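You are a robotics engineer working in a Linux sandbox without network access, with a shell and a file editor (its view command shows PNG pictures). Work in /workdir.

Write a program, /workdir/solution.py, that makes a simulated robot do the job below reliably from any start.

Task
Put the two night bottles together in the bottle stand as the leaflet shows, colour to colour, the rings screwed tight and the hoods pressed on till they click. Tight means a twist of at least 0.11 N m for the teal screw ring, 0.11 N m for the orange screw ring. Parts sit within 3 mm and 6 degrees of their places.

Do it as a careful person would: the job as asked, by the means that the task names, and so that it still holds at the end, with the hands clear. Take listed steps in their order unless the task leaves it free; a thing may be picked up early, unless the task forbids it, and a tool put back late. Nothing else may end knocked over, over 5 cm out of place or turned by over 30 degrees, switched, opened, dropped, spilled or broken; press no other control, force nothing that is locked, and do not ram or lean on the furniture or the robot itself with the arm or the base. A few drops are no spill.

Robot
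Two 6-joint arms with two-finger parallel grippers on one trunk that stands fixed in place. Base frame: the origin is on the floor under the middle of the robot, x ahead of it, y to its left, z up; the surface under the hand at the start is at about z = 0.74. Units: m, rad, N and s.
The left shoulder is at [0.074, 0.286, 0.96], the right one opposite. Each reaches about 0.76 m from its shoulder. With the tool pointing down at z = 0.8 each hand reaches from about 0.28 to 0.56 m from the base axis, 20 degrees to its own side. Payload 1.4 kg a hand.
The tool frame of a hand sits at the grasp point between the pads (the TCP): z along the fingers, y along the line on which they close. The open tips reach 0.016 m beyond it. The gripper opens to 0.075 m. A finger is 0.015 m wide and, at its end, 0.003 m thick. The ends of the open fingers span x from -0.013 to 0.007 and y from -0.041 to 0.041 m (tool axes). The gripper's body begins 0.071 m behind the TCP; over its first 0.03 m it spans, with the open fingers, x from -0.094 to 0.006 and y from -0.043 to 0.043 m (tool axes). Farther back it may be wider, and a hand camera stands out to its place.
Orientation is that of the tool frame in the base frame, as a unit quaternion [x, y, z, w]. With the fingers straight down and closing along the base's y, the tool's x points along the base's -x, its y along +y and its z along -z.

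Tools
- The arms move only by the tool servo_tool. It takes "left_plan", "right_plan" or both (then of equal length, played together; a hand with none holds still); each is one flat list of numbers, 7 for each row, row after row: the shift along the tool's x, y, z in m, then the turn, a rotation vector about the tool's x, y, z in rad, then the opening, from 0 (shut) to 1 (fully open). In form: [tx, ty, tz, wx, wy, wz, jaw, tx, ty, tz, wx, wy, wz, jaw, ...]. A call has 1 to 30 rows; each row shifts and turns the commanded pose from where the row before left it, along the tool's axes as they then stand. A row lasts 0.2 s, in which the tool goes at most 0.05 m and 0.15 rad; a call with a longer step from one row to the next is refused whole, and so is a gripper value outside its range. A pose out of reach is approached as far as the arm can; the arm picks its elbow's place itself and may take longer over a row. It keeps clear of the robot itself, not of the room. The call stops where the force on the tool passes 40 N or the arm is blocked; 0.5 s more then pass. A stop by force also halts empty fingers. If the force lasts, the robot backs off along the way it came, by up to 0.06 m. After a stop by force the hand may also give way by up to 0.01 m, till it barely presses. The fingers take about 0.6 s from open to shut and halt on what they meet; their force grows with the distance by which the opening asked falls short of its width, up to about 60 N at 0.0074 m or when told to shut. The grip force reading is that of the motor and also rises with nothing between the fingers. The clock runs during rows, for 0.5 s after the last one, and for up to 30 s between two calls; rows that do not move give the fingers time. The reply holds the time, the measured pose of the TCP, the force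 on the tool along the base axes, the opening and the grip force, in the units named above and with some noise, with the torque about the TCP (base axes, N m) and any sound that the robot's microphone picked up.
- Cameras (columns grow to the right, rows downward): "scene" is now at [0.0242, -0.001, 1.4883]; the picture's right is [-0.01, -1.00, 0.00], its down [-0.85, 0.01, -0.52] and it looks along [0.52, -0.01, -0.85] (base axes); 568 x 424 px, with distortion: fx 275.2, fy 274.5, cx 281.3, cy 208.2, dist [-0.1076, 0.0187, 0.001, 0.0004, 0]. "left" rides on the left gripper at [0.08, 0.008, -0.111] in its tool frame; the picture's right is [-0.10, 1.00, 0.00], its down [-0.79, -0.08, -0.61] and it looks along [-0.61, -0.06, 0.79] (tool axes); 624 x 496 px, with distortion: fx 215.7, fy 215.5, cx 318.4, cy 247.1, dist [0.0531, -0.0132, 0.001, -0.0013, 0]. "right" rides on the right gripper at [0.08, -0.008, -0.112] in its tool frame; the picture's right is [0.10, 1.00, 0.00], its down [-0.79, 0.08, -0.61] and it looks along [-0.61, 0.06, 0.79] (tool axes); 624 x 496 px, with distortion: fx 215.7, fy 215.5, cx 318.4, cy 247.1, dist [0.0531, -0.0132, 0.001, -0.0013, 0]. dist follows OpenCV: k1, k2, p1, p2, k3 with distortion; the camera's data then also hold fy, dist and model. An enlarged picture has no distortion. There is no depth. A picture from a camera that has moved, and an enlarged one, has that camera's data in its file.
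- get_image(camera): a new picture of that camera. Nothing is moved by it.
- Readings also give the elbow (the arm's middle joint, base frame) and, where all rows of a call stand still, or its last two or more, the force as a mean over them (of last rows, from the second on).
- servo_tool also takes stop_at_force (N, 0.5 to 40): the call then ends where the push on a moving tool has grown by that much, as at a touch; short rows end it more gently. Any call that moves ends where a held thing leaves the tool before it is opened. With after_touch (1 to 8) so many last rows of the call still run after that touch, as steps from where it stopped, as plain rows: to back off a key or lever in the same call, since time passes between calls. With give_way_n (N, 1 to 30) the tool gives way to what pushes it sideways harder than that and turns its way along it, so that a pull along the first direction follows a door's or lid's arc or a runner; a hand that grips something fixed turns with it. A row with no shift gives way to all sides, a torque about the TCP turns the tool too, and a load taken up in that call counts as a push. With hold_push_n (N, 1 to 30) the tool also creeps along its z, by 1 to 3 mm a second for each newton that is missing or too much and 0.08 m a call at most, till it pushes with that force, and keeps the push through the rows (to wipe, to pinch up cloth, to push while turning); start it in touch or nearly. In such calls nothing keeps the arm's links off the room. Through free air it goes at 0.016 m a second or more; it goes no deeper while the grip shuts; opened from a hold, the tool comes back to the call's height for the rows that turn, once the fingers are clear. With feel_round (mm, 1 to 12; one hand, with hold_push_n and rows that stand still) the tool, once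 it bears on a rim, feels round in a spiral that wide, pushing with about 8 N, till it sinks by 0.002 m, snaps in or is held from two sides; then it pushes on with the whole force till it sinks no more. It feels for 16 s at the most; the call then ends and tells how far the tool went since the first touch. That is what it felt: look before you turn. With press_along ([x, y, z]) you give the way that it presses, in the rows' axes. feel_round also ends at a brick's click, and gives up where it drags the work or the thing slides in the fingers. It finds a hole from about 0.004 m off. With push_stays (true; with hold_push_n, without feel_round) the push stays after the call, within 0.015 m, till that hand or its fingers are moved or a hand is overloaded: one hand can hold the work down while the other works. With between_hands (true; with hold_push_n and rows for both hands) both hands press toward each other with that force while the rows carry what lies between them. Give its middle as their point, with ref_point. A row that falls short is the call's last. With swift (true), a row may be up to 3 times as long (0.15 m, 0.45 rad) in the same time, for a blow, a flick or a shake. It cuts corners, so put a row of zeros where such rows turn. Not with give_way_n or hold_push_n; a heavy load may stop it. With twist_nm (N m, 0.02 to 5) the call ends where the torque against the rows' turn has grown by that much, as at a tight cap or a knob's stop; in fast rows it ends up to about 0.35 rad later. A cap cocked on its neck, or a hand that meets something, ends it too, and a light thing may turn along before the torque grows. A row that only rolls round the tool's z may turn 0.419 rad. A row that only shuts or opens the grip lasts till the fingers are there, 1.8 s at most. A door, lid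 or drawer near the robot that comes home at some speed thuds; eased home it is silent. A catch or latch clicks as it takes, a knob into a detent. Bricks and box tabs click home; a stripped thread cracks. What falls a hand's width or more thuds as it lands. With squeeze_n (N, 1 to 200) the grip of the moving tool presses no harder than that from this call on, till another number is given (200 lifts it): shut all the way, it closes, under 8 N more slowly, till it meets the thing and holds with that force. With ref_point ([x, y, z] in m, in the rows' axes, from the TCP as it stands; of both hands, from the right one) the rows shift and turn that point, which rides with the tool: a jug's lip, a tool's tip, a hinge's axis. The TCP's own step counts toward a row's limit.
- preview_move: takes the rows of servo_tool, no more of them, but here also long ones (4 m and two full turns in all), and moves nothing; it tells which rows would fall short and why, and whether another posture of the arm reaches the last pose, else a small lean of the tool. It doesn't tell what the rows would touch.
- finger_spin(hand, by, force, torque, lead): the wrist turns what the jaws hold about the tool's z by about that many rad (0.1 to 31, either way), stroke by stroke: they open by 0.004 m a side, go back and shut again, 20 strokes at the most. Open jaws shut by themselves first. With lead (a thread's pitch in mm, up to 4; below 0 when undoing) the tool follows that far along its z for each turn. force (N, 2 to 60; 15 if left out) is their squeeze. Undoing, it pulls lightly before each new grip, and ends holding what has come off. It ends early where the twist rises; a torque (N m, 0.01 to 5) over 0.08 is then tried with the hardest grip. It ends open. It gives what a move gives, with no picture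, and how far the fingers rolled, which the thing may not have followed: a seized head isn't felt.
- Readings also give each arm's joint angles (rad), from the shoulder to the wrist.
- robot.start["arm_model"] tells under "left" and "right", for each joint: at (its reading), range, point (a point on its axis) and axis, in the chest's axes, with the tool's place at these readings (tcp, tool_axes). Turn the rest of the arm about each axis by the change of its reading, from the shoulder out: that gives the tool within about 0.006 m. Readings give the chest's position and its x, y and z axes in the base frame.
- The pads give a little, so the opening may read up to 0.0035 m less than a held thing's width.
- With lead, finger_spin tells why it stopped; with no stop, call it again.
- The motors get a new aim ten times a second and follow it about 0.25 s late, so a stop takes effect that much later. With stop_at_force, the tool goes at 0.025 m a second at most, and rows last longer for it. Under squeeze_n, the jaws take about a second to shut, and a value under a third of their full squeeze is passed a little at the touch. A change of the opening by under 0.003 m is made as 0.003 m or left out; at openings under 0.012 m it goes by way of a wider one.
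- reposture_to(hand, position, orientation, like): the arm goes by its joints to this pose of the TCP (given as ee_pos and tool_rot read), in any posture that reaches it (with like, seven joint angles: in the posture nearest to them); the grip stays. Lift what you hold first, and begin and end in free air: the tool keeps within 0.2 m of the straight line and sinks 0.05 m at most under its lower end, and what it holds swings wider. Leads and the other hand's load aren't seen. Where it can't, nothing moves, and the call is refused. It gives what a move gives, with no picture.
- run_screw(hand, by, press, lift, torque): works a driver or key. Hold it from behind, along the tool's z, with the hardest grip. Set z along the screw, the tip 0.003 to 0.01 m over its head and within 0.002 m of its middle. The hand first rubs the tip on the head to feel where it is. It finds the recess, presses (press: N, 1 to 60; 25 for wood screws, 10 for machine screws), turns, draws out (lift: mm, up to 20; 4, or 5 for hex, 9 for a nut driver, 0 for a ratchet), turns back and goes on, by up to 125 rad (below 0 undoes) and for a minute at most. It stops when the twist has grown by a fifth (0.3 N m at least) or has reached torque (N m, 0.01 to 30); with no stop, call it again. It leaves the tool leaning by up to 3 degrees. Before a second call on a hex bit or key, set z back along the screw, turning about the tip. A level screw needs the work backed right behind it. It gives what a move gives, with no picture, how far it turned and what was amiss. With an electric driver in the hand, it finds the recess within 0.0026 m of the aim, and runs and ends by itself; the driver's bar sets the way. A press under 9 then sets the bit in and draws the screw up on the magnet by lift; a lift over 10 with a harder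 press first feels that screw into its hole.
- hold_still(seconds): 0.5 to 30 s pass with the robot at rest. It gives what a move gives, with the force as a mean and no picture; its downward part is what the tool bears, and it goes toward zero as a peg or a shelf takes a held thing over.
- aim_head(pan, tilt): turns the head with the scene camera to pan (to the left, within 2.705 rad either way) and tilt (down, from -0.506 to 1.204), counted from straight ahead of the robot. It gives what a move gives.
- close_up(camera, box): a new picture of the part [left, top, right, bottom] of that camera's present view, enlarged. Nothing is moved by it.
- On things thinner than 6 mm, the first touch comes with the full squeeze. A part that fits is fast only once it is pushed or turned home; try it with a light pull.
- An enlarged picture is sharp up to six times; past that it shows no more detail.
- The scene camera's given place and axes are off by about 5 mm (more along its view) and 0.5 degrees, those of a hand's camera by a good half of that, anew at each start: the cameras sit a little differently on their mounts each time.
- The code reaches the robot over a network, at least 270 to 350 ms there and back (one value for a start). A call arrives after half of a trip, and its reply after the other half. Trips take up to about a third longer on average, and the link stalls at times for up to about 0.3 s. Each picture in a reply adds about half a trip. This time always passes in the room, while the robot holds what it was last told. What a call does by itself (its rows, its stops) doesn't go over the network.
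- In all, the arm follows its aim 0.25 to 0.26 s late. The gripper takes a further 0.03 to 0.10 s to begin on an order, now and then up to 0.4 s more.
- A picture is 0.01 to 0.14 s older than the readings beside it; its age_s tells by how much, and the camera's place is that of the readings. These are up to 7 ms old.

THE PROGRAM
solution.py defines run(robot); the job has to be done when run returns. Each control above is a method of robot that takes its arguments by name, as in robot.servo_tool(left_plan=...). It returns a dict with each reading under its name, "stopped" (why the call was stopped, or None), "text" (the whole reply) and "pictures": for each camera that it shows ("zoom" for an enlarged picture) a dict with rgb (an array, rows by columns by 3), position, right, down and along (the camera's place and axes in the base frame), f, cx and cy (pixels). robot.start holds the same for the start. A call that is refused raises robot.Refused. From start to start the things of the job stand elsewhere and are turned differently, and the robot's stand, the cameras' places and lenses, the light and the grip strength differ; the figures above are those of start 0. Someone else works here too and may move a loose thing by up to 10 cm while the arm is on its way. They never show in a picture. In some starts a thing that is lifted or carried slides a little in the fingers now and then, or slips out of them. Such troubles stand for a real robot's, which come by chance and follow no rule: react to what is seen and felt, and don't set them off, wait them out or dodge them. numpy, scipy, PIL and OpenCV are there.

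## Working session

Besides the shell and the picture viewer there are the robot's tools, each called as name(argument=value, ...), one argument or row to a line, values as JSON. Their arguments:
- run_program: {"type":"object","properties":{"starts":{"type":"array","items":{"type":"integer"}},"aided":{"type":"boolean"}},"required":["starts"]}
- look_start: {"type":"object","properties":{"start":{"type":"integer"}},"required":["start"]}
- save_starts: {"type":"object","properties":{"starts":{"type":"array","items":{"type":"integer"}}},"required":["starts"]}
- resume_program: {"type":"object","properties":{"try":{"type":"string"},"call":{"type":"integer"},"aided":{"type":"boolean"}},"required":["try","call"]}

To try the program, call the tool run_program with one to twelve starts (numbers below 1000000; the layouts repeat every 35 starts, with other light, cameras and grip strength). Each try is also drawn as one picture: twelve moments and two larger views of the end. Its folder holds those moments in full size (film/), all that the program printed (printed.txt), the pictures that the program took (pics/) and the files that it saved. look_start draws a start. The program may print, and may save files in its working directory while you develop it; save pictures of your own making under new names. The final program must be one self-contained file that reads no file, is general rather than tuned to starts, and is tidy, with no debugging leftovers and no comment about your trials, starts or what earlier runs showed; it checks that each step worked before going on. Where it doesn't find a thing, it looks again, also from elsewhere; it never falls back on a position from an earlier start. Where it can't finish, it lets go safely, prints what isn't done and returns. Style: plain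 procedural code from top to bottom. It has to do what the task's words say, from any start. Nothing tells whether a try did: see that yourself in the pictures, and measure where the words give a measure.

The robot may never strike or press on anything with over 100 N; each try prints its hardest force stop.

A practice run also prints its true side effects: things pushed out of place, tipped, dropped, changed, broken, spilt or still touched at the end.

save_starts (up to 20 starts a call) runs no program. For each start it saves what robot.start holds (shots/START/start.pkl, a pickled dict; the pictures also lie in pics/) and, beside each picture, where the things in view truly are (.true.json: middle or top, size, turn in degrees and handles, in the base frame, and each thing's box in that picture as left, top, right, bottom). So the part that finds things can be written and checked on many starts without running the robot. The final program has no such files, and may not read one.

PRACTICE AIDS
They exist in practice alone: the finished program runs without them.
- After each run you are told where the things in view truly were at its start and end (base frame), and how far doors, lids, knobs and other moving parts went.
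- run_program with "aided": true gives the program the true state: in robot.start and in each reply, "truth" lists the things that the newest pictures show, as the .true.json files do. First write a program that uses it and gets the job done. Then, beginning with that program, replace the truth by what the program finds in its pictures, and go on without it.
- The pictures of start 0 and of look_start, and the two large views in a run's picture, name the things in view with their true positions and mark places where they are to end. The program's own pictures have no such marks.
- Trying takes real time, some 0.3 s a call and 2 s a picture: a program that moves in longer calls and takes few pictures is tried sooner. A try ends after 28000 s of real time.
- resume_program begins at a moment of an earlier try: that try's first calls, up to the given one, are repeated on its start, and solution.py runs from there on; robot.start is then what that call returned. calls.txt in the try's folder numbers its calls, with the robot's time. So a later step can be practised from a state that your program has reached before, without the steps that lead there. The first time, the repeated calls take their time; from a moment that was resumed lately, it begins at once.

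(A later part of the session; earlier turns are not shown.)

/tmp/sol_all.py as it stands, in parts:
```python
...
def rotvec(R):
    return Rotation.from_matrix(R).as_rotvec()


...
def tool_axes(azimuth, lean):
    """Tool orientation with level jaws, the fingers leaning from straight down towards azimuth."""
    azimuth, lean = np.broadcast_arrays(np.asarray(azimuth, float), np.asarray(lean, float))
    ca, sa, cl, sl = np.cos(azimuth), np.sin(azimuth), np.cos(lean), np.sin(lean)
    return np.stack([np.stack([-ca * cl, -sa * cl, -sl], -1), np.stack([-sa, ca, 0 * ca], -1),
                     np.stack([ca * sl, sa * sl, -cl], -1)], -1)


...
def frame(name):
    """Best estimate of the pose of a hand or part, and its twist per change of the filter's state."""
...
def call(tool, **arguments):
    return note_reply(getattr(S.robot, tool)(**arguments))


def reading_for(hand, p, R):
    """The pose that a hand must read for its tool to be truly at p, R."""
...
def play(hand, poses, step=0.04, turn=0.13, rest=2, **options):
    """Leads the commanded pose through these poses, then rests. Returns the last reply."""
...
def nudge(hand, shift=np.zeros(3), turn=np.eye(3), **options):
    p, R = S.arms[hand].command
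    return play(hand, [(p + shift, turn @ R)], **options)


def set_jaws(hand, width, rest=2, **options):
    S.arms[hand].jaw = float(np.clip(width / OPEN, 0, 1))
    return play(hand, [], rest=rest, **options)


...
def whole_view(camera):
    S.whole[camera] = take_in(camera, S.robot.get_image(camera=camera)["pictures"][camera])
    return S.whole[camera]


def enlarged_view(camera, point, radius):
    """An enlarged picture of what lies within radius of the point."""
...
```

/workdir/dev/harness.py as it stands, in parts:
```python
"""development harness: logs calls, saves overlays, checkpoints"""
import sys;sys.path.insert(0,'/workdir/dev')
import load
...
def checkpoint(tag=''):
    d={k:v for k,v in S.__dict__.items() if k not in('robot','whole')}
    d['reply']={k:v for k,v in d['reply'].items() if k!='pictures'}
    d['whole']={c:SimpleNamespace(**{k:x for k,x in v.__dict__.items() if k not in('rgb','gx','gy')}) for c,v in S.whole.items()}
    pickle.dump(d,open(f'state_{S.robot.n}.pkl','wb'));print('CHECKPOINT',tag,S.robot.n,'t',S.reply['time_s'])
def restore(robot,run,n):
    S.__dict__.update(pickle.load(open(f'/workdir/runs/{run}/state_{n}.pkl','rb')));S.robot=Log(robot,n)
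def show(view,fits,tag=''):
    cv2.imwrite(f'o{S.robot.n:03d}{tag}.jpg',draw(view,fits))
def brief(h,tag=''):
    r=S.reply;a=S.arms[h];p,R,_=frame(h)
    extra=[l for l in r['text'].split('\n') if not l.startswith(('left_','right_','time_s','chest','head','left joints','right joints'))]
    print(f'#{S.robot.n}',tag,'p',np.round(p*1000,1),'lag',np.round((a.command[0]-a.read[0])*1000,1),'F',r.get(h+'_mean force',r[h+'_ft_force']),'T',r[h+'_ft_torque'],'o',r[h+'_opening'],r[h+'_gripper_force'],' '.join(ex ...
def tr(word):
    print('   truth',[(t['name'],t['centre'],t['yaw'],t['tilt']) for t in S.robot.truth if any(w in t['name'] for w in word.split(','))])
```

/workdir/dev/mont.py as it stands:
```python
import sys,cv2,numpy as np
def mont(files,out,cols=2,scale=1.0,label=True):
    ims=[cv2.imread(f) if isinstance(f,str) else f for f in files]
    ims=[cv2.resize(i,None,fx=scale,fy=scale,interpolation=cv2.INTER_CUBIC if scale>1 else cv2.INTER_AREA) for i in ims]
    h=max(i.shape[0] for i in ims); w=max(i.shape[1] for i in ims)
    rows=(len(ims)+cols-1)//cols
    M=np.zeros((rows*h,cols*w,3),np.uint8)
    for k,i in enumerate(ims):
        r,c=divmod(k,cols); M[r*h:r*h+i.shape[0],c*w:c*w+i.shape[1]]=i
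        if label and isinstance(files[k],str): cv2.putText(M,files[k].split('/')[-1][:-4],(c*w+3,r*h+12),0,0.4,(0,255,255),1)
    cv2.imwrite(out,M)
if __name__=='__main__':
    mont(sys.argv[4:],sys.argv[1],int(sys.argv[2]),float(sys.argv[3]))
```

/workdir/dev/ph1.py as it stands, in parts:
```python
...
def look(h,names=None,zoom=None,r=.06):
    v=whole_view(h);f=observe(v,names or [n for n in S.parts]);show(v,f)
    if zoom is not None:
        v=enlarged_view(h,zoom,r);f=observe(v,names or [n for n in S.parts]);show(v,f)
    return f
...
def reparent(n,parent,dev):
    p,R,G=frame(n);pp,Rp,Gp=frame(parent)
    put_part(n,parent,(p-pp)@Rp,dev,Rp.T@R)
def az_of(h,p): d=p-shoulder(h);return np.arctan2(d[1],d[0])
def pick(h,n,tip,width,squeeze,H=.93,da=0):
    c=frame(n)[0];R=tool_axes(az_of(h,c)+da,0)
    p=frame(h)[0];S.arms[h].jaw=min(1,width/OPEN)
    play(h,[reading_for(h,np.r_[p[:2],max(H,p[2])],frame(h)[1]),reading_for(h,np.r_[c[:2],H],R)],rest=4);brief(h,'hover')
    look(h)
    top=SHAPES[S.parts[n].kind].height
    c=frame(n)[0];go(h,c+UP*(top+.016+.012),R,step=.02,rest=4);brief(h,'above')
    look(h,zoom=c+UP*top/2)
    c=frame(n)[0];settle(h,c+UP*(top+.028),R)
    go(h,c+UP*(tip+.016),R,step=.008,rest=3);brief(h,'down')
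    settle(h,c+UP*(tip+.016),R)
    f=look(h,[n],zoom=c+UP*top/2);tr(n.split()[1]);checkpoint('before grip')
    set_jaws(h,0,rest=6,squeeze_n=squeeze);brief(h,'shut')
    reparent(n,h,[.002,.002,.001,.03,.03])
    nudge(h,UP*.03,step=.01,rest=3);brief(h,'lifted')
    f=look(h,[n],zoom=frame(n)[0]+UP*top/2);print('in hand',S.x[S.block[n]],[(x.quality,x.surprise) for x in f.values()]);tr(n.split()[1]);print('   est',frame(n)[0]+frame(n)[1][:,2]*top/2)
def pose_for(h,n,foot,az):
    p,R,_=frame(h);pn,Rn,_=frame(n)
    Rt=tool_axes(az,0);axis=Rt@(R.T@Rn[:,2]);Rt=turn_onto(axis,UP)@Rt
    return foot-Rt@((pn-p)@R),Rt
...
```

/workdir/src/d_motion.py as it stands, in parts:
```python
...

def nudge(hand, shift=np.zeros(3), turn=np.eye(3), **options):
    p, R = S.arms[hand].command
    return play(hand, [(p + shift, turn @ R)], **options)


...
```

run_program(
  starts=[29],
  aided=true,
)

```text
start 29: the program ran to its end; ended at 173 s after 132 calls; force stops 0; side effects: none; picture: runs/011_start29/film.png
truly, at the start (base frame, m): bottle stand middle [0.416, 0.028, 0.758], turned 7.0 degrees; teal wide bottle middle [0.471, 0.397, 0.79], turned 165.0 degrees; vent tube middle [0.472, 0.271, 0.779], turned 20.0 degrees; wide teat middle [0.28, 0.227, 0.759], turned -162.0 degrees; orange wide bottle middle [0.623, -0.308, 0.79], turned -18.0 degrees; vent tube middle [0.493, -0.122, 0.779], turned 110.0 degrees; wide teat middle [0.422, -0.137, 0.759], turned 160.0 degrees; teal screw ring middle [0.492, 0.181, 0.748], turned -64.0 degrees; teal bottle hood middle [0.356, 0.14, 0.767], turned -85.0 degrees; orange screw ring middle [0.367, -0.235, 0.748], turned 2.0 degrees; orange bottle hood middle [0.534, -0.228, 0.767], turned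 -108.0 degrees; tube holder middle [0.57, 0.05, 0.777], turned -90.0 degrees; leaflet middle [0.729, 0.043, 0.873], turned -87.0 degrees
truly, at the end (base frame, m): bottle stand middle [0.416, 0.028, 0.758], turned 7.0 degrees; teal wide bottle middle [0.471, 0.397, 0.79], turned 165.0 degrees; vent tube middle [0.472, 0.271, 0.779], turned 20.0 degrees; wide teat middle [0.28, 0.227, 0.759], turned -162.0 degrees; orange wide bottle middle [0.623, -0.308, 0.79], turned -18.0 degrees; vent tube middle [0.493, -0.122, 0.779], turned 110.0 degrees; wide teat middle [0.422, -0.137, 0.759], turned 160.0 degrees; teal screw ring middle [0.492, 0.181, 0.748], turned -64.0 degrees; teal bottle hood middle [0.356, 0.14, 0.767], turned -85.0 degrees; orange screw ring middle [0.367, -0.235, 0.748], turned 2.0 degrees; orange bottle hood middle [0.534, -0.228, 0.767], turned -108.0 degrees; leaflet middle [0.729, 0.043, 0.873], turned -87.0 degrees; tube holder middle [0.57, 0.05, 0.777], turned -90.0 degrees
.33  0.41] [-4.79, 2.53, -0.62]
[0, 0, -0.02] 0.0 [-1.9 -0.6  1.4] 1.3 [-1.9 -1.1  0.7] 2.6 [-1.9 -1.   0.6] 3.9 [-2.  -1.   0.6] 5.3 [-2.  -1.   0.5] [-0.17  0.28  0.3 ] [2.61, -1.02, 0.68]
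[0, 0, 0.002] 0.0 [-1.4 -1.4 -0.8] 1.3 [-1.3 -1.3 -0.7] 2.6 [-1.2 -1.4 -0.6] 3.9 [-1.1 -1.4 -0.6] 5.2 [-1.1 -1.4 -0.5] [-0.3   0.2   0.41] [-2.64, 1.31, -0.99]
[0, 0, -0.002] 0.0 [-1.7 -1.1  0.8] 1.3 [-1.6 -1.3  0.6] 2.6 [-1.5 -1.3  0.6] 3.9 [-1.5 -1.3  0.7] 5.3 [-1.4 -1.3  0.7] [-0.17  0.28  0.41] [-3.35, 1.78, -0.54]
[0.002, 0, 0] 0.0 [-1.3 -1.7  1.2] 1.3 [-1.1 -1.8  1.1] 2.6 [-1.  -1.8  1.1] 3.9 [-0.9 -1.8  1.1] 5.2 [-0.9 -1.8  1.1] [-0.39 -0.14  0.41] [-5.6, 2.87, -0.48]
[0, 0.002, 0] 0.0 [-1.9 -1.7 -0.1] 1.3 [-2.2 -1.4 -0.3] 2.6 [-2.2 -1.3 -0.3] 4.0 [-2.2 -1.3 -0.3] 5.3 [-2.2 -1.3 -0.3] [-0.17  0.28  0.41] [1.25, -0.87, 0.38]
[-0.001, -0.001, 0] 0.0 [-1.4 -0.7 -0.3] 1.3 [-1.5 -0.7 -0.3] 2.8 [-1.5 -0.6 -0.3] 4.1 [-1.6 -0.6 -0.3] 5.4 [-1.6 -0.6 -0.3] [-0.17  0.28  0.27] [3.12, -1.79, 0.63]
[0, 0, 0.02] 0.0 [ 1.3 -1.5 -0.6] 1.3 [ 0.5 -1.2 -0.5] 2.6 [ 0.5 -1.2 -0.4] 3.9 [ 0.6 -1.2 -0.4] 5.3 [ 0.6 -1.2 -0.4] [-0.42 -0.25  0.3 ] [-3.83, 1.55, -1.3]
arrive 0.0 [-4.1  3.7 -2.5] 1.3 [-1.9  2.9 -2.2] 2.6 [-1.9  2.9 -2.3] 3.9 [-2.   2.9 -2.3] 5.3 [-2.   2.9 -2.3] 6.6 [-2.   2.9 -2.3] 7.9 [-2.   2.9 -2.3] 9.2 [-2.1  2.9 -2.3] [ 0.6   0.59 -0.07] [2.74, -0.57, 0.37]
[0, 0, -0.02] 0.0 [-1.5  2.2  1.8] 1.3 [-0.8  2.   2. ] 2.7 [-0.8  2.   1.8] 4.0 [-0.9  2.   1.6] 5.3 [-1.   2.   1.5] [ 0.58  0.34 -0.07] [-0.7, 0.24, 1.45]
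[0, 0, 0.002] 0.0 [-1.1  2.2 -0.7] 1.3 [-1.2  2.2 -0.8] 2.6 [-1.2  2.2 -0.8] 3.9 [-0.9  2.6 -0.7] 5.2 [-0.8  2.6 -0.6] [0.54 0.34 0.04] [-4.44, 0.76, -0.38]
[0, 0, -0.002] 0.0 [-1.5  2.2  0.3] 1.3 [-1.5  2.2  0.1] 2.6 [-1.5  2.2  0. ] 3.9 [-1.6  2.2 -0.1] 5.2 [-1.6  2.2 -0.2] [0.55 0.45 0.03] [0.95, -0.24, 1.05]
[0.002, 0, 0] 0.0 [-1.2  2.   0.5] 1.3 [-1.1  2.   0.5] 2.6 [-1.   2.   0.6] 3.9 [-0.9  1.9  0.6] 5.3 [-0.8  1.9  0.6] [0.52 0.09 0.03] [-5.3, 0.93, 0.18]
[0, 0.002, 0] 0.0 [-0.9  1.6  0.3] 1.3 [-1.   1.6  0.1] 2.6 [-1.   1.7  0. ] 3.9 [-1.1  1.7 -0.1] 5.2 [-1.1  1.7 -0.2] [ 0.41  0.1  -0.01] [1.05, -0.49, 1.04]
[-0.001, -0.001, 0] 0.0 [-0.3  1.1  0. ] 1.3 [-0.4  1.1 -0.1] 2.7 [-0.5  1.1 -0.2] 4.0 [-0.5  1.1 -0.3] 5.3 [-0.6  1.1 -0.3] [ 0.42  0.21 -0.01] [2.04, -0.56, 0.29]
[0, 0, 0.02] 0.0 [ 2.1  1.1 -3.7] 1.3 [ 1.3  1.  -3.6] 2.6 [ 1.4  0.9 -3.3] 3.9 [ 1.4  0.9 -3.1] 5.2 [ 1.4  1.  -3. ] [ 0.35 -0.11  0.11] [2.17, -0.52, -1.79]
every row is in reach
```

```bash
cd /workdir/runs/011_start29; cat printed.txt | sed 's/  */ /g'
```

```text
arrive 0.0 [-3.4 0.5 1.6] 1.3 [-2.2 -0.8 1.7] 2.6 [-2.1 -0.8 1.8] 4.0 [-2. -0.8 1.8] 5.3 [-1.9 -0.8 1.8] 6.6 [-1.8 -0.8 1.8] 7.9 [-1.8 -0.8 1.8] 9.2 [-1.7 -0.8 1.8] [-0.23 0.23 -0.46] [-2.69, 0.24, 0.1]
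[0, 0, -0.02] 0.0 [-1.4 -0.7 2. ] 1.3 [-1.2 -0.8 0.9] 2.6 [-1.3 -0.8 0.9] 3.9 [-1.4 -0.8 0.8] 5.2 [-1.4 -0.8 0.8] [-0.23 0.23 -0.46] [0.13, 0.18, 1.12]
[0, 0, 0.002] 0.0 [-1.4 -1.1 -1. ] 1.3 [-1.3 -1.1 -0.9] 2.7 [-1.2 -1.1 -0.9] 4.0 [-1.2 -1.1 -0.8] 5.3 [-1.1 -1.1 -0.8] [-0.23 0.11 -0.34] [-0.77, -0.07, -0.62]
[0, 0, -0.002] 0.0 [-0.9 -1.2 1.1] 1.3 [-0.9 -1.2 1. ] 2.6 [-0.9 -1.2 1. ] 4.0 [-0.9 -1.2 1. ] 5.3 [-0.9 -1.2 1. ] [-0.23 0.11 -0.34] [-1.18, 0.26, 0.57]
[0.002, 0, 0] 0.0 [-1.7 -1.2 0.5] 1.3 [-1.6 -1.2 0.5] 2.6 [-1.5 -1.2 0.5] 3.9 [-1.4 -1.2 0.6] 5.3 [-1.3 -1.2 0.6] [-0.23 0.11 -0.34] [-2.88, 0.02, -0.13]
[0, 0.002, 0] 0.0 [-1.2 -1.7 0.2] 1.3 [-1.1 -1.7 0.2] 2.6 [-1.1 -1.6 0.2] 3.9 [-1. -1.6 0.2] 5.2 [-1. -1.6 0.2] [-0.23 0.23 -0.11] [-2.78, -0.43, 0.35]
[-0.001, -0.001, 0] 0.0 [-0.6 -0.6 0.1] 1.3 [-0.7 -0.5 0.1] 2.7 [-0.9 -0.6 0. ] 4.0 [-0.9 -0.6 0. ] 5.3 [-1. -0.6 0. ] [-0.11 0.23 -0.11] [2.2, -0.45, 0.05]
[0, 0, 0.02] 0.0 [ 1.7 -1. -2. ] 1.3 [ 0.6 -0.9 -1.8] 2.7 [ 0.7 -0.9 -1.6] 4.0 [ 0.8 -0.9 -1.5] 5.3 [ 0.9 -0.9 -1.4] [-0.11 0. -0.23] [0.4, -0.01, -1.78]
arrive 0.0 [ 5.1 -3.9 -0.2] 1.3 [ 0.2 -2.3 1.8] 2.6 [ 0.3 -2.4 1.8] 3.9 [ 0.3 -2.4 1.8] 5.2 [ 0.4 -2.4 1.8] 6.5 [ 0.4 -2.4 1.8] 7.8 [ 0.4 -2.4 1.7] 9.2 [ 0.5 -2.4 1.7] [-0.56 -0.33 0.41] [-4.79, 2.53, -0.62]
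[0, 0, -0.02] 0.0 [-1.9 -0.6 1.4] 1.3 [-1.9 -1.1 0.7] 2.6 [-1.9 -1. 0.6] 3.9 [-2. -1. 0.6] 5.3 [-2. -1. 0.5] [-0.17 0.28 0.3 ] [2.61, -1.02, 0.68]
[0, 0, 0.002] 0.0 [-1.4 -1.4 -0.8] 1.3 [-1.3 -1.3 -0.7] 2.6 [-1.2 -1.4 -0.6] 3.9 [-1.1 -1.4 -0.6] 5.2 [-1.1 -1.4 -0.5] [-0.3 0.2 0.41] [-2.64, 1.31, -0.99]
[0, 0, -0.002] 0.0 [-1.7 -1.1 0.8] 1.3 [-1.6 -1.3 0.6] 2.6 [-1.5 -1.3 0.6] 3.9 [-1.5 -1.3 0.7] 5.3 [-1.4 -1.3 0.7] [-0.17 0.28 0.41] [-3.35, 1.78, -0.54]
[0.002, 0, 0] 0.0 [-1.3 -1.7 1.2] 1.3 [-1.1 -1.8 1.1] 2.6 [-1. -1.8 1.1] 3.9 [-0.9 -1.8 1.1] 5.2 [-0.9 -1.8 1.1] [-0.39 -0.14 0.41] [-5.6, 2.87, -0.48]
[0, 0.002, 0] 0.0 [-1.9 -1.7 -0.1] 1.3 [-2.2 -1.4 -0.3] 2.6 [-2.2 -1.3 -0.3] 4.0 [-2.2 -1.3 -0.3] 5.3 [-2.2 -1.3 -0.3] [-0.17 0.28 0.41] [1.25, -0.87, 0.38]
[-0.001, -0.001, 0] 0.0 [-1.4 -0.7 -0.3] 1.3 [-1.5 -0.7 -0.3] 2.8 [-1.5 -0.6 -0.3] 4.1 [-1.6 -0.6 -0.3] 5.4 [-1.6 -0.6 -0.3] [-0.17 0.28 0.27] [3.12, -1.79, 0.63]
[0, 0, 0.02] 0.0 [ 1.3 -1.5 -0.6] 1.3 [ 0.5 -1.2 -0.5] 2.6 [ 0.5 -1.2 -0.4] 3.9 [ 0.6 -1.2 -0.4] 5.3 [ 0.6 -1.2 -0.4] [-0.42 -0.25 0.3 ] [-3.83, 1.55, -1.3]
arrive 0.0 [-4.1 3.7 -2.5] 1.3 [-1.9 2.9 -2.2] 2.6 [-1.9 2.9 -2.3] 3.9 [-2. 2.9 -2.3] 5.3 [-2. 2.9 -2.3] 6.6 [-2. 2.9 -2.3] 7.9 [-2. 2.9 -2.3] 9.2 [-2.1 2.9 -2.3] [ 0.6 0.59 -0.07] [2.74, -0.57, 0.37]
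[0, 0, -0.02] 0.0 [-1.5 2.2 1.8] 1.3 [-0.8 2. 2. ] 2.7 [-0.8 2. 1.8] 4.0 [-0.9 2. 1.6] 5.3 [-1. 2. 1.5] [ 0.58 0.34 -0.07] [-0.7, 0.24, 1.45]
[0, 0, 0.002] 0.0 [-1.1 2.2 -0.7] 1.3 [-1.2 2.2 -0.8] 2.6 [-1.2 2.2 -0.8] 3.9 [-0.9 2.6 -0.7] 5.2 [-0.8 2.6 -0.6] [0.54 0.34 0.04] [-4.44, 0.76, -0.38]
[0, 0, -0.002] 0.0 [-1.5 2.2 0.3] 1.3 [-1.5 2.2 0.1] 2.6 [-1.5 2.2 0. ] 3.9 [-1.6 2.2 -0.1] 5.2 [-1.6 2.2 -0.2] [0.55 0.45 0.03] [0.95, -0.24, 1.05]
[0.002, 0, 0] 0.0 [-1.2 2. 0.5] 1.3 [-1.1 2. 0.5] 2.6 [-1. 2. 0.6] 3.9 [-0.9 1.9 0.6] 5.3 [-0.8 1.9 0.6] [0.52 0.09 0.03] [-5.3, 0.93, 0.18]
[0, 0.002, 0] 0.0 [-0.9 1.6 0.3] 1.3 [-1. 1.6 0.1] 2.6 [-1. 1.7 0. ] 3.9 [-1.1 1.7 -0.1] 5.2 [-1.1 1.7 -0.2] [ 0.41 0.1 -0.01] [1.05, -0.49, 1.04]
[-0.001, -0.001, 0] 0.0 [-0.3 1.1 0. ] 1.3 [-0.4 1.1 -0.1] 2.7 [-0.5 1.1 -0.2] 4.0 [-0.5 1.1 -0.3] 5.3 [-0.6 1.1 -0.3] [ 0.42 0.21 -0.01] [2.04, -0.56, 0.29]
[0, 0, 0.02] 0.0 [ 2.1 1.1 -3.7] 1.3 [ 1.3 1. -3.6] 2.6 [ 1.4 0.9 -3.3] 3.9 [ 1.4 0.9 -3.1] 5.2 [ 1.4 1. -3. ] [ 0.35 -0.11 0.11] [2.17, -0.52, -1.79]
every row is in reach
```

```bash
cd /workdir; cat >> dev/ph1.py <<'E'
def descend(h,target,stops,step=.004):
    """target() gives the final pose; stops are heights above it"""
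    for s in stops:
        g,R=target();p,Rn,_=frame(h);d=g+UP*s-p;d[:2]*=.8
        nudge(h,d,rot(.7*rotvec(R@Rn.T)),step=step,rest=3);brief(h,'desc %.1f err %s'%(s*1000,np.round((g+UP*s-frame(h)[0])*1000,1)))
E
cat > solution.py <<'E'
import sys; sys.path.insert(0,'/workdir/dev')
from ph1 import *
def run(robot):
    restore(robot,'010_start29',128);h='left';n='teal ring'
    c=frame(n)[0];az=az_of(h,c)+1.2;R=tool_axes(az,0);S.arms[h].jaw=1
    play(h,[reading_for(h,np.array([.42,.17,.93]),R),reading_for(h,np.r_[c[:2],.86],R)],rest=4);look(h)
    go(h,frame(n)[0]+UP*.06,R,step=.015,rest=4);look(h,zoom=c+UP*.01)
    descend(h,lambda:(frame(n)[0]+UP*(.016+.006),R),[.02,.008,.002,0])
    look(h,[n],zoom=c+UP*.01);checkpoint('before grip')
    set_jaws(h,0,rest=6,squeeze_n=15);brief(h,'shut')
    reparent(n,h,[.002,.002,.001,.03,.03])
    nudge(h,UP*.03,step=.01,rest=3);brief(h,'lifted')
    f=look(h,[n],zoom=frame(n)[0]+UP*.01);print('in hand',S.x[S.block[n]]);tr('ring')
    b='teal teat';az=az_of(h,frame(b)[0])+.8
    g,R2=pose_for(h,n,frame(b)[0]+UP*.055,az)
    play(h,[reading_for(h,np.array([.44,.17,.93]),R),reading_for(h,g,R2)],rest=4);brief(h,'hover')
    look(h,zoom=frame(b)[0])
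    T=lambda:pose_for(h,n,frame(b)[0],az)
    descend(h,T,[.04,.025]);look(h,zoom=frame(b)[0]);checkpoint('over teat')
    descend(h,T,[.014,.008,.004]);look(h,zoom=frame(b)[0]);checkpoint('ring at flange');tr('teal')
    for i in range(7):
        nudge(h,-UP*.002,step=.001,rest=3);brief(h,'push');whole_view(h);tr('teal screw,teal wide,stand');checkpoint()
        if S.reply[h+'_mean force'][2]>8: break
    look(h,zoom=frame(b)[0])
E
```

```text
(no output)
```

resume_program(
  try="010_start29",
  call=128,
  aided=true,
)

```text
start 29: the program ran to its end; ended at 253 s after 43 calls; force stops 0; side effects: nb ring teal is still touched; picture: runs/012_start29/film.png
truly, at the start (base frame, m): bottle stand middle [0.416, 0.028, 0.758], turned 7.0 degrees; teal wide bottle middle [0.471, 0.397, 0.79], turned 165.0 degrees; vent tube middle [0.472, 0.271, 0.779], turned 20.0 degrees; wide teat middle [0.28, 0.227, 0.759], turned -162.0 degrees; orange wide bottle middle [0.623, -0.308, 0.79], turned -18.0 degrees; vent tube middle [0.493, -0.122, 0.779], turned 110.0 degrees; wide teat middle [0.422, -0.137, 0.759], turned 160.0 degrees; teal screw ring middle [0.492, 0.181, 0.748], turned -64.0 degrees; teal bottle hood middle [0.356, 0.14, 0.767], turned -85.0 degrees; orange screw ring middle [0.367, -0.235, 0.748], turned 2.0 degrees; orange bottle hood middle [0.534, -0.228, 0.767], turned -108.0 degrees; tube holder middle [0.57, 0.05, 0.777], turned -90.0 degrees; leaflet middle [0.729, 0.043, 0.873], turned -87.0 degrees
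truly, at the end (base frame, m): bottle stand middle [0.416, 0.028, 0.758], turned 7.0 degrees; teal wide bottle middle [0.359, 0.028, 0.802], turned 110.0 degrees; vent tube middle [0.359, 0.028, 0.825], turned -51.0 degrees; wide teat middle [0.359, 0.028, 0.873], turned 176.0 degrees; orange wide bottle middle [0.623, -0.308, 0.79], turned -18.0 degrees; vent tube middle [0.493, -0.122, 0.779], turned 110.0 degrees; wide teat middle [0.422, -0.137, 0.759], turned 160.0 degrees; teal screw ring middle [0.359, 0.028, 0.856], turned -113.0 degrees; teal bottle hood middle [0.356, 0.14, 0.767], turned -85.0 degrees; orange screw ring middle [0.367, -0.235, 0.748], turned 2.0 degrees; orange bottle hood middle [0.534, -0.228, 0.767], turned -108.0 degrees; tube holder middle [0.57, 0.05, 0.777], turned -90.0 degrees; leaflet middle [0.729, 0.043, 0.873], turned -87.0 degrees
.1, 0.02, 0.01] o 0.0505 11.9 
#153 desc 4.0 err [ 0.1 -0.3  0.4] p [362.5  27.  877.2] lag [ 0.2  0.6 -1.6] F [1.72, -1.3, 0.71] T [0.06, 0.05, -0.04] o 0.0505 11.9 
CHECKPOINT ring at flange 155 t 232.6
   truth [('teal wide bottle', [0.36, 0.028, 0.802], 110.0, 0), ('teal screw ring', [0.36, 0.028, 0.867], -113.0, 1), ('teal bottle hood', [0.356, 0.14, 0.767], -85.0, 0)]
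#156 push p [361.8  27.3 874.4] lag [ 0.7  0.3 -1.4] F [1.22, -1.17, 1.22] T [0.05, 0.0, -0.04] o 0.0505 12.3 
   truth [('bottle stand', [0.416, 0.028, 0.758], 7.0, 0), ('teal wide bottle', [0.36, 0.028, 0.802], 110.0, 0), ('teal screw ring', [0.36, 0.028, 0.865], -113.0, 1)]
CHECKPOINT  157 t 236.0
#158 push p [361.6  26.9 872.5] lag [ 0.9  0.7 -1.4] F [0.25, -0.52, 1.02] T [0.02, -0.02, -0.04] o 0.0505 12.0 
   truth [('bottle stand', [0.416, 0.028, 0.758], 7.0, 0), ('teal wide bottle', [0.36, 0.028, 0.802], 110.0, 0), ('teal screw ring', [0.36, 0.028, 0.863], -113.0, 0)]
CHECKPOINT  159 t 238.5
#160 push p [361.9  26.6 872.1] lag [ 0.6  1.  -3. ] F [-1.46, 0.84, 0.86] T [0.05, 0.01, -0.06] o 0.0505 12.1 
   truth [('bottle stand', [0.416, 0.028, 0.758], 7.0, 0), ('teal wide bottle', [0.36, 0.028, 0.802], 110.0, 0), ('teal screw ring', [0.361, 0.028, 0.863], -113.0, 0)]
CHECKPOINT  161 t 241.0
#162 push p [361.7  26.8 869.8] lag [ 0.8  0.8 -2.7] F [-0.92, 0.49, 1.31] T [0.06, 0.05, -0.05] o 0.0505 12.5 
   truth [('bottle stand', [0.416, 0.028, 0.758], 7.0, 0), ('teal wide bottle', [0.36, 0.028, 0.802], 110.0, 0), ('teal screw ring', [0.36, 0.028, 0.86], -113.0, 0)]
CHECKPOINT  163 t 243.5
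#164 push p [362.1  27.5 867.1] lag [ 0.4  0.1 -2. ] F [-0.88, 0.15, 0.88] T [0.04, 0.0, -0.01] o 0.0505 12.2 
   truth [('bottle stand', [0.416, 0.028, 0.758], 7.0, 0), ('teal wide bottle', [0.36, 0.028, 0.803], 110.0, 0), ('teal screw ring', [0.361, 0.028, 0.857], -113.0, 0)]
CHECKPOINT  165 t 246.0
#166 push p [361.1  26.6 866.2] lag [ 1.4  1.  -3. ] F [4.06, -2.33, 6.85] T [0.1, -0.07, -0.01] o 0.0505 12.2 
   truth [('bottle stand', [0.416, 0.028, 0.758], 7.0, 0), ('teal wide bottle', [0.36, 0.028, 0.802], 110.0, 0), ('teal screw ring', [0.36, 0.028, 0.856], -113.0, 0)]
CHECKPOINT  167 t 248.5
#168 push p [360.7  26.7 865.6] lag [ 1.8  0.9 -4.5] F [3.45, -1.81, 9.25] T [0.11, -0.06, -0.02] o 0.0505 12.1 
   truth [('bottle stand', [0.416, 0.028, 0.758], 7.0, 0), ('teal wide bottle', [0.36, 0.028, 0.802], 110.0, 0), ('teal screw ring', [0.359, 0.028, 0.856], -113.0, 0)]
CHECKPOINT  169 t 251.0
```

```bash
cd /workdir/runs/012_start29; cat printed.txt | sed 's/  */ /g' | head -24;  python3 ../../dev/mont.py ../../v/a.png 3 1 $(ls o*.jpg | tail -9 | sed -n '1p;3p;5p;7p;8p;9p')
```

```text
#134 desc 20.0 err [0.3 0.5 0.7] p [491.1 178.8 781.3] lag [ 1.8 0.2 -1.7] F [-5.72, 0.25, 1.26] T [0.05, 0.01, 0.05] o 0.0751 0.1 
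#135 desc 8.0 err [-1.3 0.8 -0.6] p [492.7 178.4 770.7] lag [ 0.4 1. -2.4] F [-0.82, -0.13, 1.84] T [0.05, 0.03, 0.03] o 0.0751 0.0 
#136 desc 2.0 err [-0.4 -0.5 -0.3] p [491.8 179.8 764.4] lag [ 0.3 0.3 -2.8] F [-0.98, -0.45, 1.63] T [0.09, 0.03, 0.04] o 0.0751 0.1 
#137 desc 0.0 err [-0.3 -0.3 -0.1] p [491.7 179.6 762.2] lag [ 0.1 0.1 -2.9] F [-0.4, 0.39, 2.17] T [0.1, 0.02, 0.08] o 0.0751 0.1 
CHECKPOINT before grip 139 t 207.5
#140 shut p [490.2 181. 760.6] lag [ 1.5 -0.6 -0.7] F [0.96, -0.42, 1.05] T [0.11, 0.06, 0.03] o 0.0505 12.2 
#141 lifted p [491.2 180.4 786.2] lag [ 0.7 -0.1 3.5] F [0.4, -0.4, -2.39] T [0.03, -0.06, 0.01] o 0.0505 11.9 
in hand [ 0.0002 -0. 0.0204 0.0024 0.0013]
 truth [('teal screw ring', [0.491, 0.182, 0.773], -64.0, 0), ('orange screw ring', [0.367, -0.235, 0.748], 2.0, 0)]
#144 hover p [363.4 23.4 930.5] lag [-0.6 2.9 -1.4] F [-4.88, 3.33, -1.29] T [0.0, -0.06, 0.03] o 0.0505 11.8 
#147 desc 40.0 err [ 1.2 -1.4 -1.2] p [361.3 27.8 914.4] lag [ 0.9 1.2 -2.9] F [-0.88, 0.03, 1.9] T [0.04, 0.02, 0.01] o 0.0505 11.7 
#148 desc 25.0 err [ 0.3 0.2 -0.2] p [362.2 26.2 898.4] lag [ 1. 1.7 -2.9] F [-0.44, 0.06, 1.34] T [0.1, 0.02, 0.04] o 0.0505 11.6 
CHECKPOINT over teat 150 t 225.7
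#151 desc 14.0 err [-1.1 -0. 0.1] p [363.7 26.7 887.5] lag [-0.4 1.4 -2.6] F [-0.79, 0.19, 1.44] T [0.08, -0.01, 0.04] o 0.0505 11.7 
#152 desc 8.0 err [ 0.4 -0.5 0.5] p [362.2 27.2 881.1] lag [ 0.2 0.9 -2. ] F [0.88, -1.16, 0.96] T [0.1, 0.02, 0.01] o 0.0505 11.9 
#153 desc 4.0 err [ 0.1 -0.3 0.4] p [362.5 27. 877.2] lag [ 0.2 0.6 -1.6] F [1.72, -1.3, 0.71] T [0.06, 0.05, -0.04] o 0.0505 11.9 
CHECKPOINT ring at flange 155 t 232.6
 truth [('teal wide bottle', [0.36, 0.028, 0.802], 110.0, 0), ('teal screw ring', [0.36, 0.028, 0.867], -113.0, 1), ('teal bottle hood', [0.356, 0.14, 0.767], -85.0, 0)]
#156 push p [361.8 27.3 874.4] lag [ 0.7 0.3 -1.4] F [1.22, -1.17, 1.22] T [0.05, 0.0, -0.04] o 0.0505 12.3 
 truth [('bottle stand', [0.416, 0.028, 0.758], 7.0, 0), ('teal wide bottle', [0.36, 0.028, 0.802], 110.0, 0), ('teal screw ring', [0.36, 0.028, 0.865], -113.0, 1)]
CHECKPOINT 157 t 236.0
#158 push p [361.6 26.9 872.5] lag [ 0.9 0.7 -1.4] F [0.25, -0.52, 1.02] T [0.02, -0.02, -0.04] o 0.0505 12.0 
 truth [('bottle stand', [0.416, 0.028, 0.758], 7.0, 0), ('teal wide bottle', [0.36, 0.028, 0.802], 110.0, 0), ('teal screw ring', [0.36, 0.028, 0.863], -113.0, 0)]
CHECKPOINT 159 t 238.5
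```

View /workdir/v/a.png

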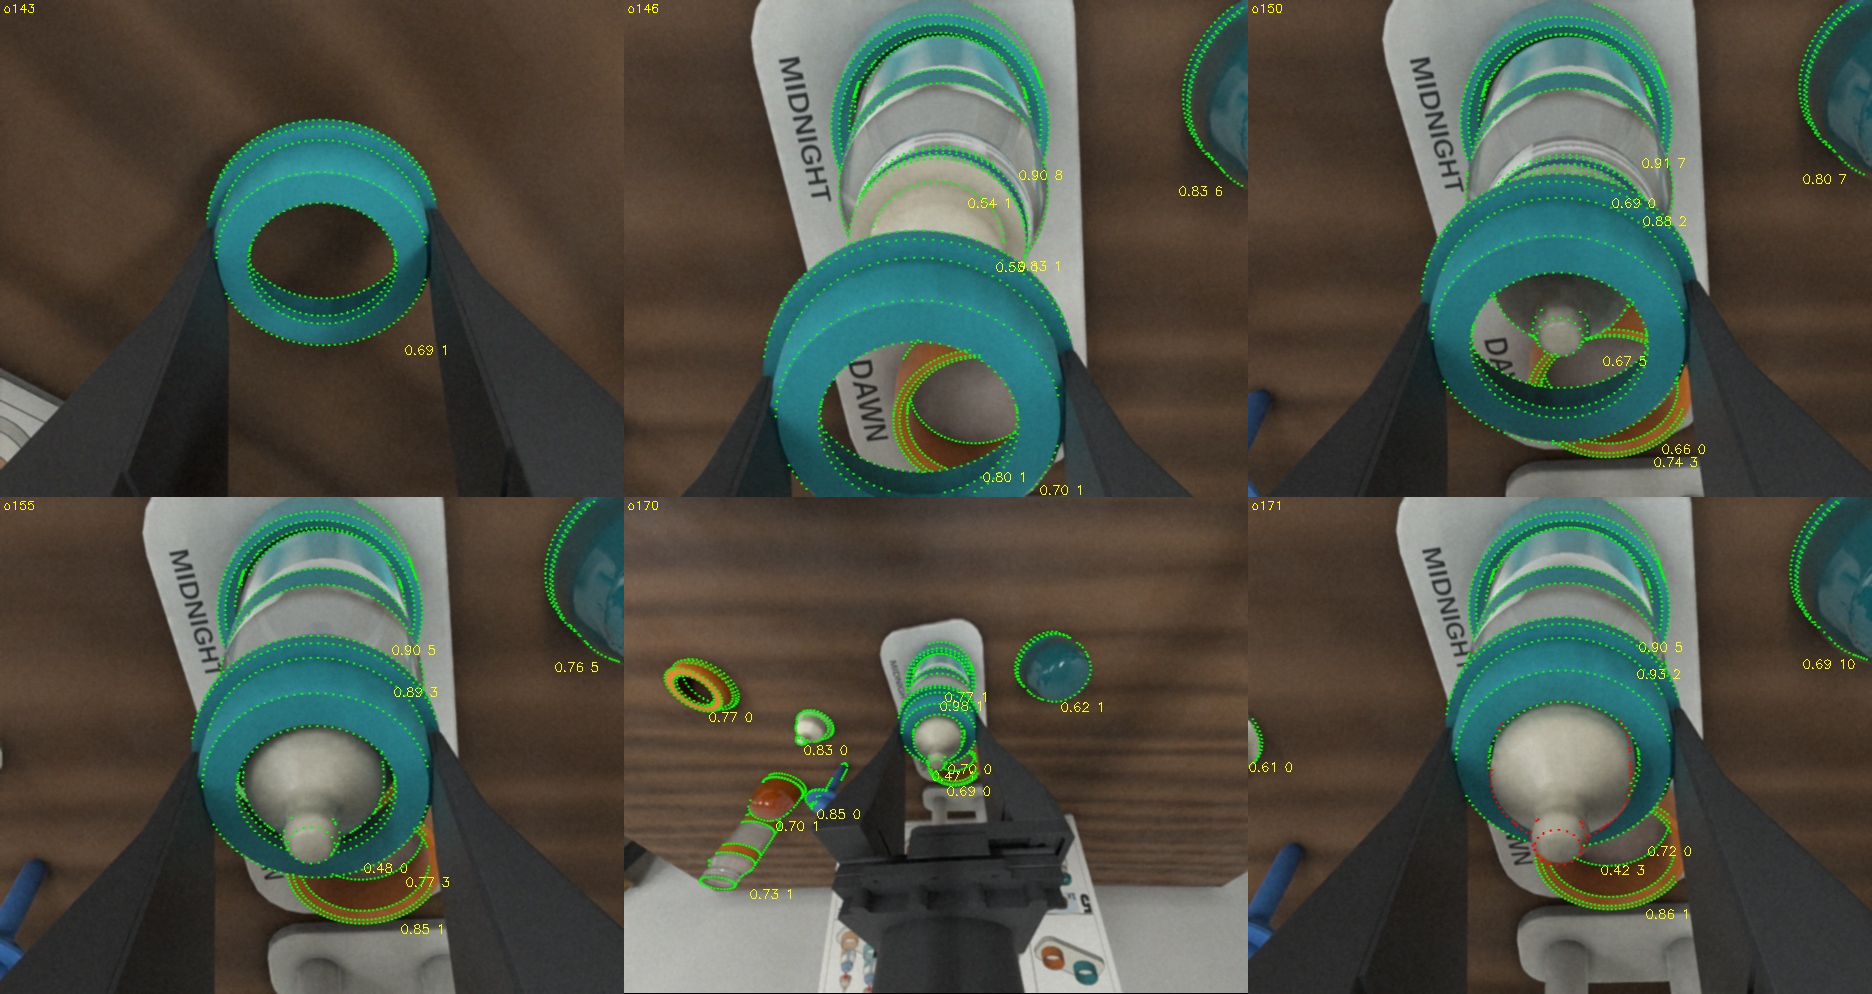

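```bash
cd /workdir; cat > solution.py <<'E'
import sys; sys.path.insert(0,'/workdir/dev')
from ph1 import *
def run(robot):
    restore(robot,'012_start29',167);h='left';n='teal ring'
    for i in range(5):
        nudge(h,-UP*.0003,rot(-UP*.5),turn=.1,rest=2);brief(h,'turn');whole_view(h);tr('teal screw,teal wide,stand,wide teat')
    checkpoint()
    set_jaws(h,.065,rest=3);whole_view(h);tr('teal screw,teal wide,stand')
    nudge(h,UP*.002,rot(UP*2.),turn=.13,rest=3);brief(h,'back');whole_view(h);tr('teal screw,teal wide,stand');checkpoint()
    for i in range(3):
        r=call('finger_spin',hand=h,by=4.,force=15,torque=.13,lead=3);brief(h,'spin');v=whole_view(h);tr('teal screw,teal wide,stand');checkpoint()
        show(enlarged_view(h,frame(h)[0]-UP*.03,.06),{})
E
```

```text
(no output)
```

resume_program(
  try="012_start29",
  call=167,
  aided=true,
)

```text
start 29: the program crashed; ended at 249 s after 0 calls; force stops 0; side effects: nb ring teal is still touched; picture: runs/013_start29/film.png
truly, at the start (base frame, m): bottle stand middle [0.416, 0.028, 0.758], turned 7.0 degrees; teal wide bottle middle [0.471, 0.397, 0.79], turned 165.0 degrees; vent tube middle [0.472, 0.271, 0.779], turned 20.0 degrees; wide teat middle [0.28, 0.227, 0.759], turned -162.0 degrees; orange wide bottle middle [0.623, -0.308, 0.79], turned -18.0 degrees; vent tube middle [0.493, -0.122, 0.779], turned 110.0 degrees; wide teat middle [0.422, -0.137, 0.759], turned 160.0 degrees; teal screw ring middle [0.492, 0.181, 0.748], turned -64.0 degrees; teal bottle hood middle [0.356, 0.14, 0.767], turned -85.0 degrees; orange screw ring middle [0.367, -0.235, 0.748], turned 2.0 degrees; orange bottle hood middle [0.534, -0.228, 0.767], turned -108.0 degrees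; tube holder middle [0.57, 0.05, 0.777], turned -90.0 degrees; leaflet middle [0.729, 0.043, 0.873], turned -87.0 degrees
truly, at the end (base frame, m): bottle stand middle [0.416, 0.028, 0.758], turned 7.0 degrees; teal wide bottle middle [0.36, 0.028, 0.802], turned 110.0 degrees; vent tube middle [0.359, 0.028, 0.825], turned -51.0 degrees; wide teat middle [0.359, 0.028, 0.873], turned 175.0 degrees; orange wide bottle middle [0.623, -0.308, 0.79], turned -18.0 degrees; vent tube middle [0.493, -0.122, 0.779], turned 110.0 degrees; wide teat middle [0.422, -0.137, 0.759], turned 160.0 degrees; teal screw ring middle [0.36, 0.028, 0.856], turned -113.0 degrees; teal bottle hood middle [0.356, 0.14, 0.767], turned -85.0 degrees; orange screw ring middle [0.367, -0.235, 0.748], turned 2.0 degrees; orange bottle hood middle [0.534, -0.228, 0.767], turned -108.0 degrees; tube holder middle [0.57, 0.05, 0.777], turned -90.0 degrees; leaflet middle [0.729, 0.043, 0.873], turned -87.0 degrees
Traceback (most recent call last):
  File "solution.py", line 6, in run
    nudge(h,-UP*.0003,rot(-UP*.5),turn=.1,rest=2);brief(h,'turn');whole_view(h);tr('teal screw,teal wide,stand,wide teat')
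    ~~~~~^^^^^^^^^^^^^^^^^^^^^^^^^^^^^^^^^^^^^^^^
TypeError: nudge() got multiple values for argument 'turn'
```

```bash
cd /workdir/runs/013_start29; cat printed.txt | sed 's/  */ /g' | head -24; grep -A1 -i "finger_spin" texts.txt | head -0; tail -32 texts.txt | grep -v '^left_\|^right_'
```

```text
Traceback (most recent call last):
 File "solution.py", line 6, in run
 nudge(h,-UP*.0003,rot(-UP*.5),turn=.1,rest=2);brief(h,'turn');whole_view(h);tr('teal screw,teal wide,stand,wide teat')
 ~~~~~^^^^^^^^^^^^^^^^^^^^^^^^^^^^^^^^^^^^^^^^
TypeError: nudge() got multiple values for argument 'turn'
```

```bash
cd /workdir; sed -i 's/def nudge(hand, shift=np.zeros(3), turn=np.eye(3), \*\*options):/def nudge(hand, shift=np.zeros(3), rotation=np.eye(3), **options):/; s/(p + shift, turn @ R)/(p + shift, rotation @ R)/' src/d_motion.py; grep -n rotation src/d_motion.py
```

```text
43:def nudge(hand, shift=np.zeros(3), rotation=np.eye(3), **options):
45:    return play(hand, [(p + shift, rotation @ R)], **options)
```

resume_program(
  try="012_start29",
  call=167,
  aided=true,
)

```text
start 29: the program ran to its end; ended at 349 s after 23 calls; force stops 0; side effects: nb ring teal is still touched; picture: runs/014_start29/film.png
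truly, at the start (base frame, m): bottle stand middle [0.416, 0.028, 0.758], turned 7.0 degrees; teal wide bottle middle [0.471, 0.397, 0.79], turned 165.0 degrees; vent tube middle [0.472, 0.271, 0.779], turned 20.0 degrees; wide teat middle [0.28, 0.227, 0.759], turned -162.0 degrees; orange wide bottle middle [0.623, -0.308, 0.79], turned -18.0 degrees; vent tube middle [0.493, -0.122, 0.779], turned 110.0 degrees; wide teat middle [0.422, -0.137, 0.759], turned 160.0 degrees; teal screw ring middle [0.492, 0.181, 0.748], turned -64.0 degrees; teal bottle hood middle [0.356, 0.14, 0.767], turned -85.0 degrees; orange screw ring middle [0.367, -0.235, 0.748], turned 2.0 degrees; orange bottle hood middle [0.534, -0.228, 0.767], turned -108.0 degrees; tube holder middle [0.57, 0.05, 0.777], turned -90.0 degrees; leaflet middle [0.729, 0.043, 0.873], turned -87.0 degrees
truly, at the end (base frame, m): bottle stand middle [0.416, 0.028, 0.758], turned 7.0 degrees; teal wide bottle middle [0.359, 0.012, 0.808], turned -50.0 degrees; vent tube middle [0.358, 0.002, 0.829], turned 139.0 degrees; wide teat middle [0.357, -0.019, 0.872], turned -2.0 degrees; orange wide bottle middle [0.623, -0.308, 0.79], turned -18.0 degrees; vent tube middle [0.493, -0.122, 0.779], turned 110.0 degrees; wide teat middle [0.422, -0.137, 0.759], turned 160.0 degrees; teal screw ring middle [0.358, -0.01, 0.856], turned -60.0 degrees; teal bottle hood middle [0.356, 0.14, 0.767], turned -85.0 degrees; orange screw ring middle [0.367, -0.235, 0.748], turned 2.0 degrees; orange bottle hood middle [0.534, -0.228, 0.767], turned -108.0 degrees; tube holder middle [0.57, 0.05, 0.777], turned -90.0 degrees; leaflet middle [0.729, 0.043, 0.873], turned -87.0 degrees
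74 turn p [362.1  25.2 865.2] lag [ 0.9  1.3 -0.9] F [2.37, -3.05, 4.43] T [-0.08, 0.0, 0.06] o 0.0502 11.7 
   truth [('bottle stand', [0.416, 0.028, 0.758], 7.0, 0), ('teal wide bottle', [0.361, 0.027, 0.802], 104.0, 0), ('wide teat', [0.361, 0.027, 0.873], 169.0, 0), ('wide teat', [0.422, -0.137, 0.759], 160.0, 0), ('teal screw ring', [0.361, 0.027, 0.855], 134.0, 0)]
#176 turn p [362.2  24.5 865. ] lag [ 0.7  1.8 -0.5] F [2.23, -2.37, 4.52] T [-0.2, 0.04, 0.06] o 0.0502 12.1 
   truth [('bottle stand', [0.416, 0.028, 0.758], 7.0, 0), ('teal wide bottle', [0.361, 0.027, 0.802], 103.0, 0), ('wide teat', [0.361, 0.027, 0.873], 168.0, 0), ('wide teat', [0.422, -0.137, 0.759], 160.0, 0), ('teal screw ring', [0.361, 0.027, 0.855], 106.0, 0)]
CHECKPOINT  177 t 262.1
   truth [('bottle stand', [0.416, 0.028, 0.758], 7.0, 0), ('teal wide bottle', [0.361, 0.027, 0.802], 103.0, 0), ('teal screw ring', [0.361, 0.027, 0.855], 106.0, 0)]
#180 back p [361.2  27.5 862.1] lag [ 1.6 -0.1  3.2] F [4.97, -4.38, -0.13] T [0.07, 0.0, -0.04] o 0.0653 0.2 
   truth [('bottle stand', [0.416, 0.028, 0.758], 7.0, 0), ('teal wide bottle', [0.361, 0.027, 0.802], 103.0, 0), ('teal screw ring', [0.361, 0.027, 0.855], 106.0, 0)]
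CHECKPOINT  181 t 269.4
#182 STOP the arm has no room for the strokes
#182 spin p [369.   23.3 861.4] lag [-6.1  3.   5.3] F [2.5, -4.7, 0.0] T [-0.01, 0.02, 0.11] o 0.0548 9.0 fingers rolled: 2.845 strokes: 5 stopped: the arm has no room for the strokes
   truth [('bottle stand', [0.416, 0.028, 0.758], 7.0, 0), ('teal wide bottle', [0.362, 0.025, 0.803], -47.0, 4), ('teal screw ring', [0.362, 0.022, 0.856], -48.0, 4)]
CHECKPOINT  183 t 302.8
#185 STOP the arm has no room for the strokes
#185 spin p [374.6  18.7 862.1] lag [-11.8   7.6   4.6] F [2.2, -3.1, 0.8] T [0.03, -0.04, 0.03] o 0.0545 12.6 fingers rolled: 0.157 strokes: 3 stopped: the arm has no room for the strokes
   truth [('bottle stand', [0.416, 0.028, 0.758], 7.0, 0), ('teal wide bottle', [0.363, 0.023, 0.805], -47.0, 8), ('teal screw ring', [0.366, 0.017, 0.858], -51.0, 8)]
CHECKPOINT  186 t 329.9
#188 STOP the grip shut on nothing
#188 spin p [376.7  25.6 863.1] lag [-13.7   0.9   3.4] F [-1.3, 1.93, 1.07] T [-0.09, 0.01, 0.0] o 0.0296 3.6 fingers rolled: 0.0 strokes: 0 stopped: the grip shut on nothing
   truth [('bottle stand', [0.416, 0.028, 0.758], 7.0, 0), ('teal wide bottle', [0.359, 0.012, 0.808], -50.0, 24), ('teal screw ring', [0.358, -0.01, 0.856], -54.0, 24)]
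CHECKPOINT  189 t 347.8
```

```bash
cd /workdir/runs/014_start29; cat printed.txt | sed 's/  */ /g' | head -14
```

```text
#168 turn p [361. 25.4 866.2] lag [ 1.7 2. -2.8] F [-4.75, 4.12, 2.51] T [-0.01, -0.04, 0.07] o 0.0505 12.1 
 truth [('bottle stand', [0.416, 0.028, 0.758], 7.0, 0), ('teal wide bottle', [0.36, 0.027, 0.802], 109.0, 0), ('wide teat', [0.36, 0.027, 0.873], 174.0, 0), ('wide teat', [0.422, -0.137, 0.759], 160.0, 0), ('teal screw ring', [0.36, 0.027, 0.856], -140.0, 0)]
#170 turn p [361.4 24.8 866. ] lag [ 1.5 2.3 -2.3] F [1.42, -0.93, 5.47] T [-0.09, -0.01, 0.03] o 0.0502 12.2 
 truth [('bottle stand', [0.416, 0.028, 0.758], 7.0, 0), ('teal wide bottle', [0.361, 0.027, 0.802], 106.0, 0), ('wide teat', [0.36, 0.026, 0.873], 171.0, 0), ('wide teat', [0.422, -0.137, 0.759], 160.0, 0), ('teal screw ring', [0.361, 0.026, 0.856], -169.0, 0)]
#172 turn p [361.7 25.4 865.9] lag [ 1.3 1.4 -1.9] F [4.29, -4.27, 5.55] T [-0.03, 0.04, 0.06] o 0.0502 11.1 
 truth [('bottle stand', [0.416, 0.028, 0.758], 7.0, 0), ('teal wide bottle', [0.361, 0.027, 0.802], 105.0, 0), ('wide teat', [0.36, 0.027, 0.873], 170.0, 0), ('wide teat', [0.422, -0.137, 0.759], 160.0, 0), ('teal screw ring', [0.361, 0.027, 0.856], 163.0, 0)]
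#174 turn p [362.1 25.2 865.2] lag [ 0.9 1.3 -0.9] F [2.37, -3.05, 4.43] T [-0.08, 0.0, 0.06] o 0.0502 11.7 
 truth [('bottle stand', [0.416, 0.028, 0.758], 7.0, 0), ('teal wide bottle', [0.361, 0.027, 0.802], 104.0, 0), ('wide teat', [0.361, 0.027, 0.873], 169.0, 0), ('wide teat', [0.422, -0.137, 0.759], 160.0, 0), ('teal screw ring', [0.361, 0.027, 0.855], 134.0, 0)]
#176 turn p [362.2 24.5 865. ] lag [ 0.7 1.8 -0.5] F [2.23, -2.37, 4.52] T [-0.2, 0.04, 0.06] o 0.0502 12.1 
 truth [('bottle stand', [0.416, 0.028, 0.758], 7.0, 0), ('teal wide bottle', [0.361, 0.027, 0.802], 103.0, 0), ('wide teat', [0.361, 0.027, 0.873], 168.0, 0), ('wide teat', [0.422, -0.137, 0.759], 160.0, 0), ('teal screw ring', [0.361, 0.027, 0.855], 106.0, 0)]
CHECKPOINT 177 t 262.1
 truth [('bottle stand', [0.416, 0.028, 0.758], 7.0, 0), ('teal wide bottle', [0.361, 0.027, 0.802], 103.0, 0), ('teal screw ring', [0.361, 0.027, 0.855], 106.0, 0)]
#180 back p [361.2 27.5 862.1] lag [ 1.6 -0.1 3.2] F [4.97, -4.38, -0.13] T [0.07, 0.0, -0.04] o 0.0653 0.2 
 truth [('bottle stand', [0.416, 0.028, 0.758], 7.0, 0), ('teal wide bottle', [0.361, 0.027, 0.802], 103.0, 0), ('teal screw ring', [0.361, 0.027, 0.855], 106.0, 0)]
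```

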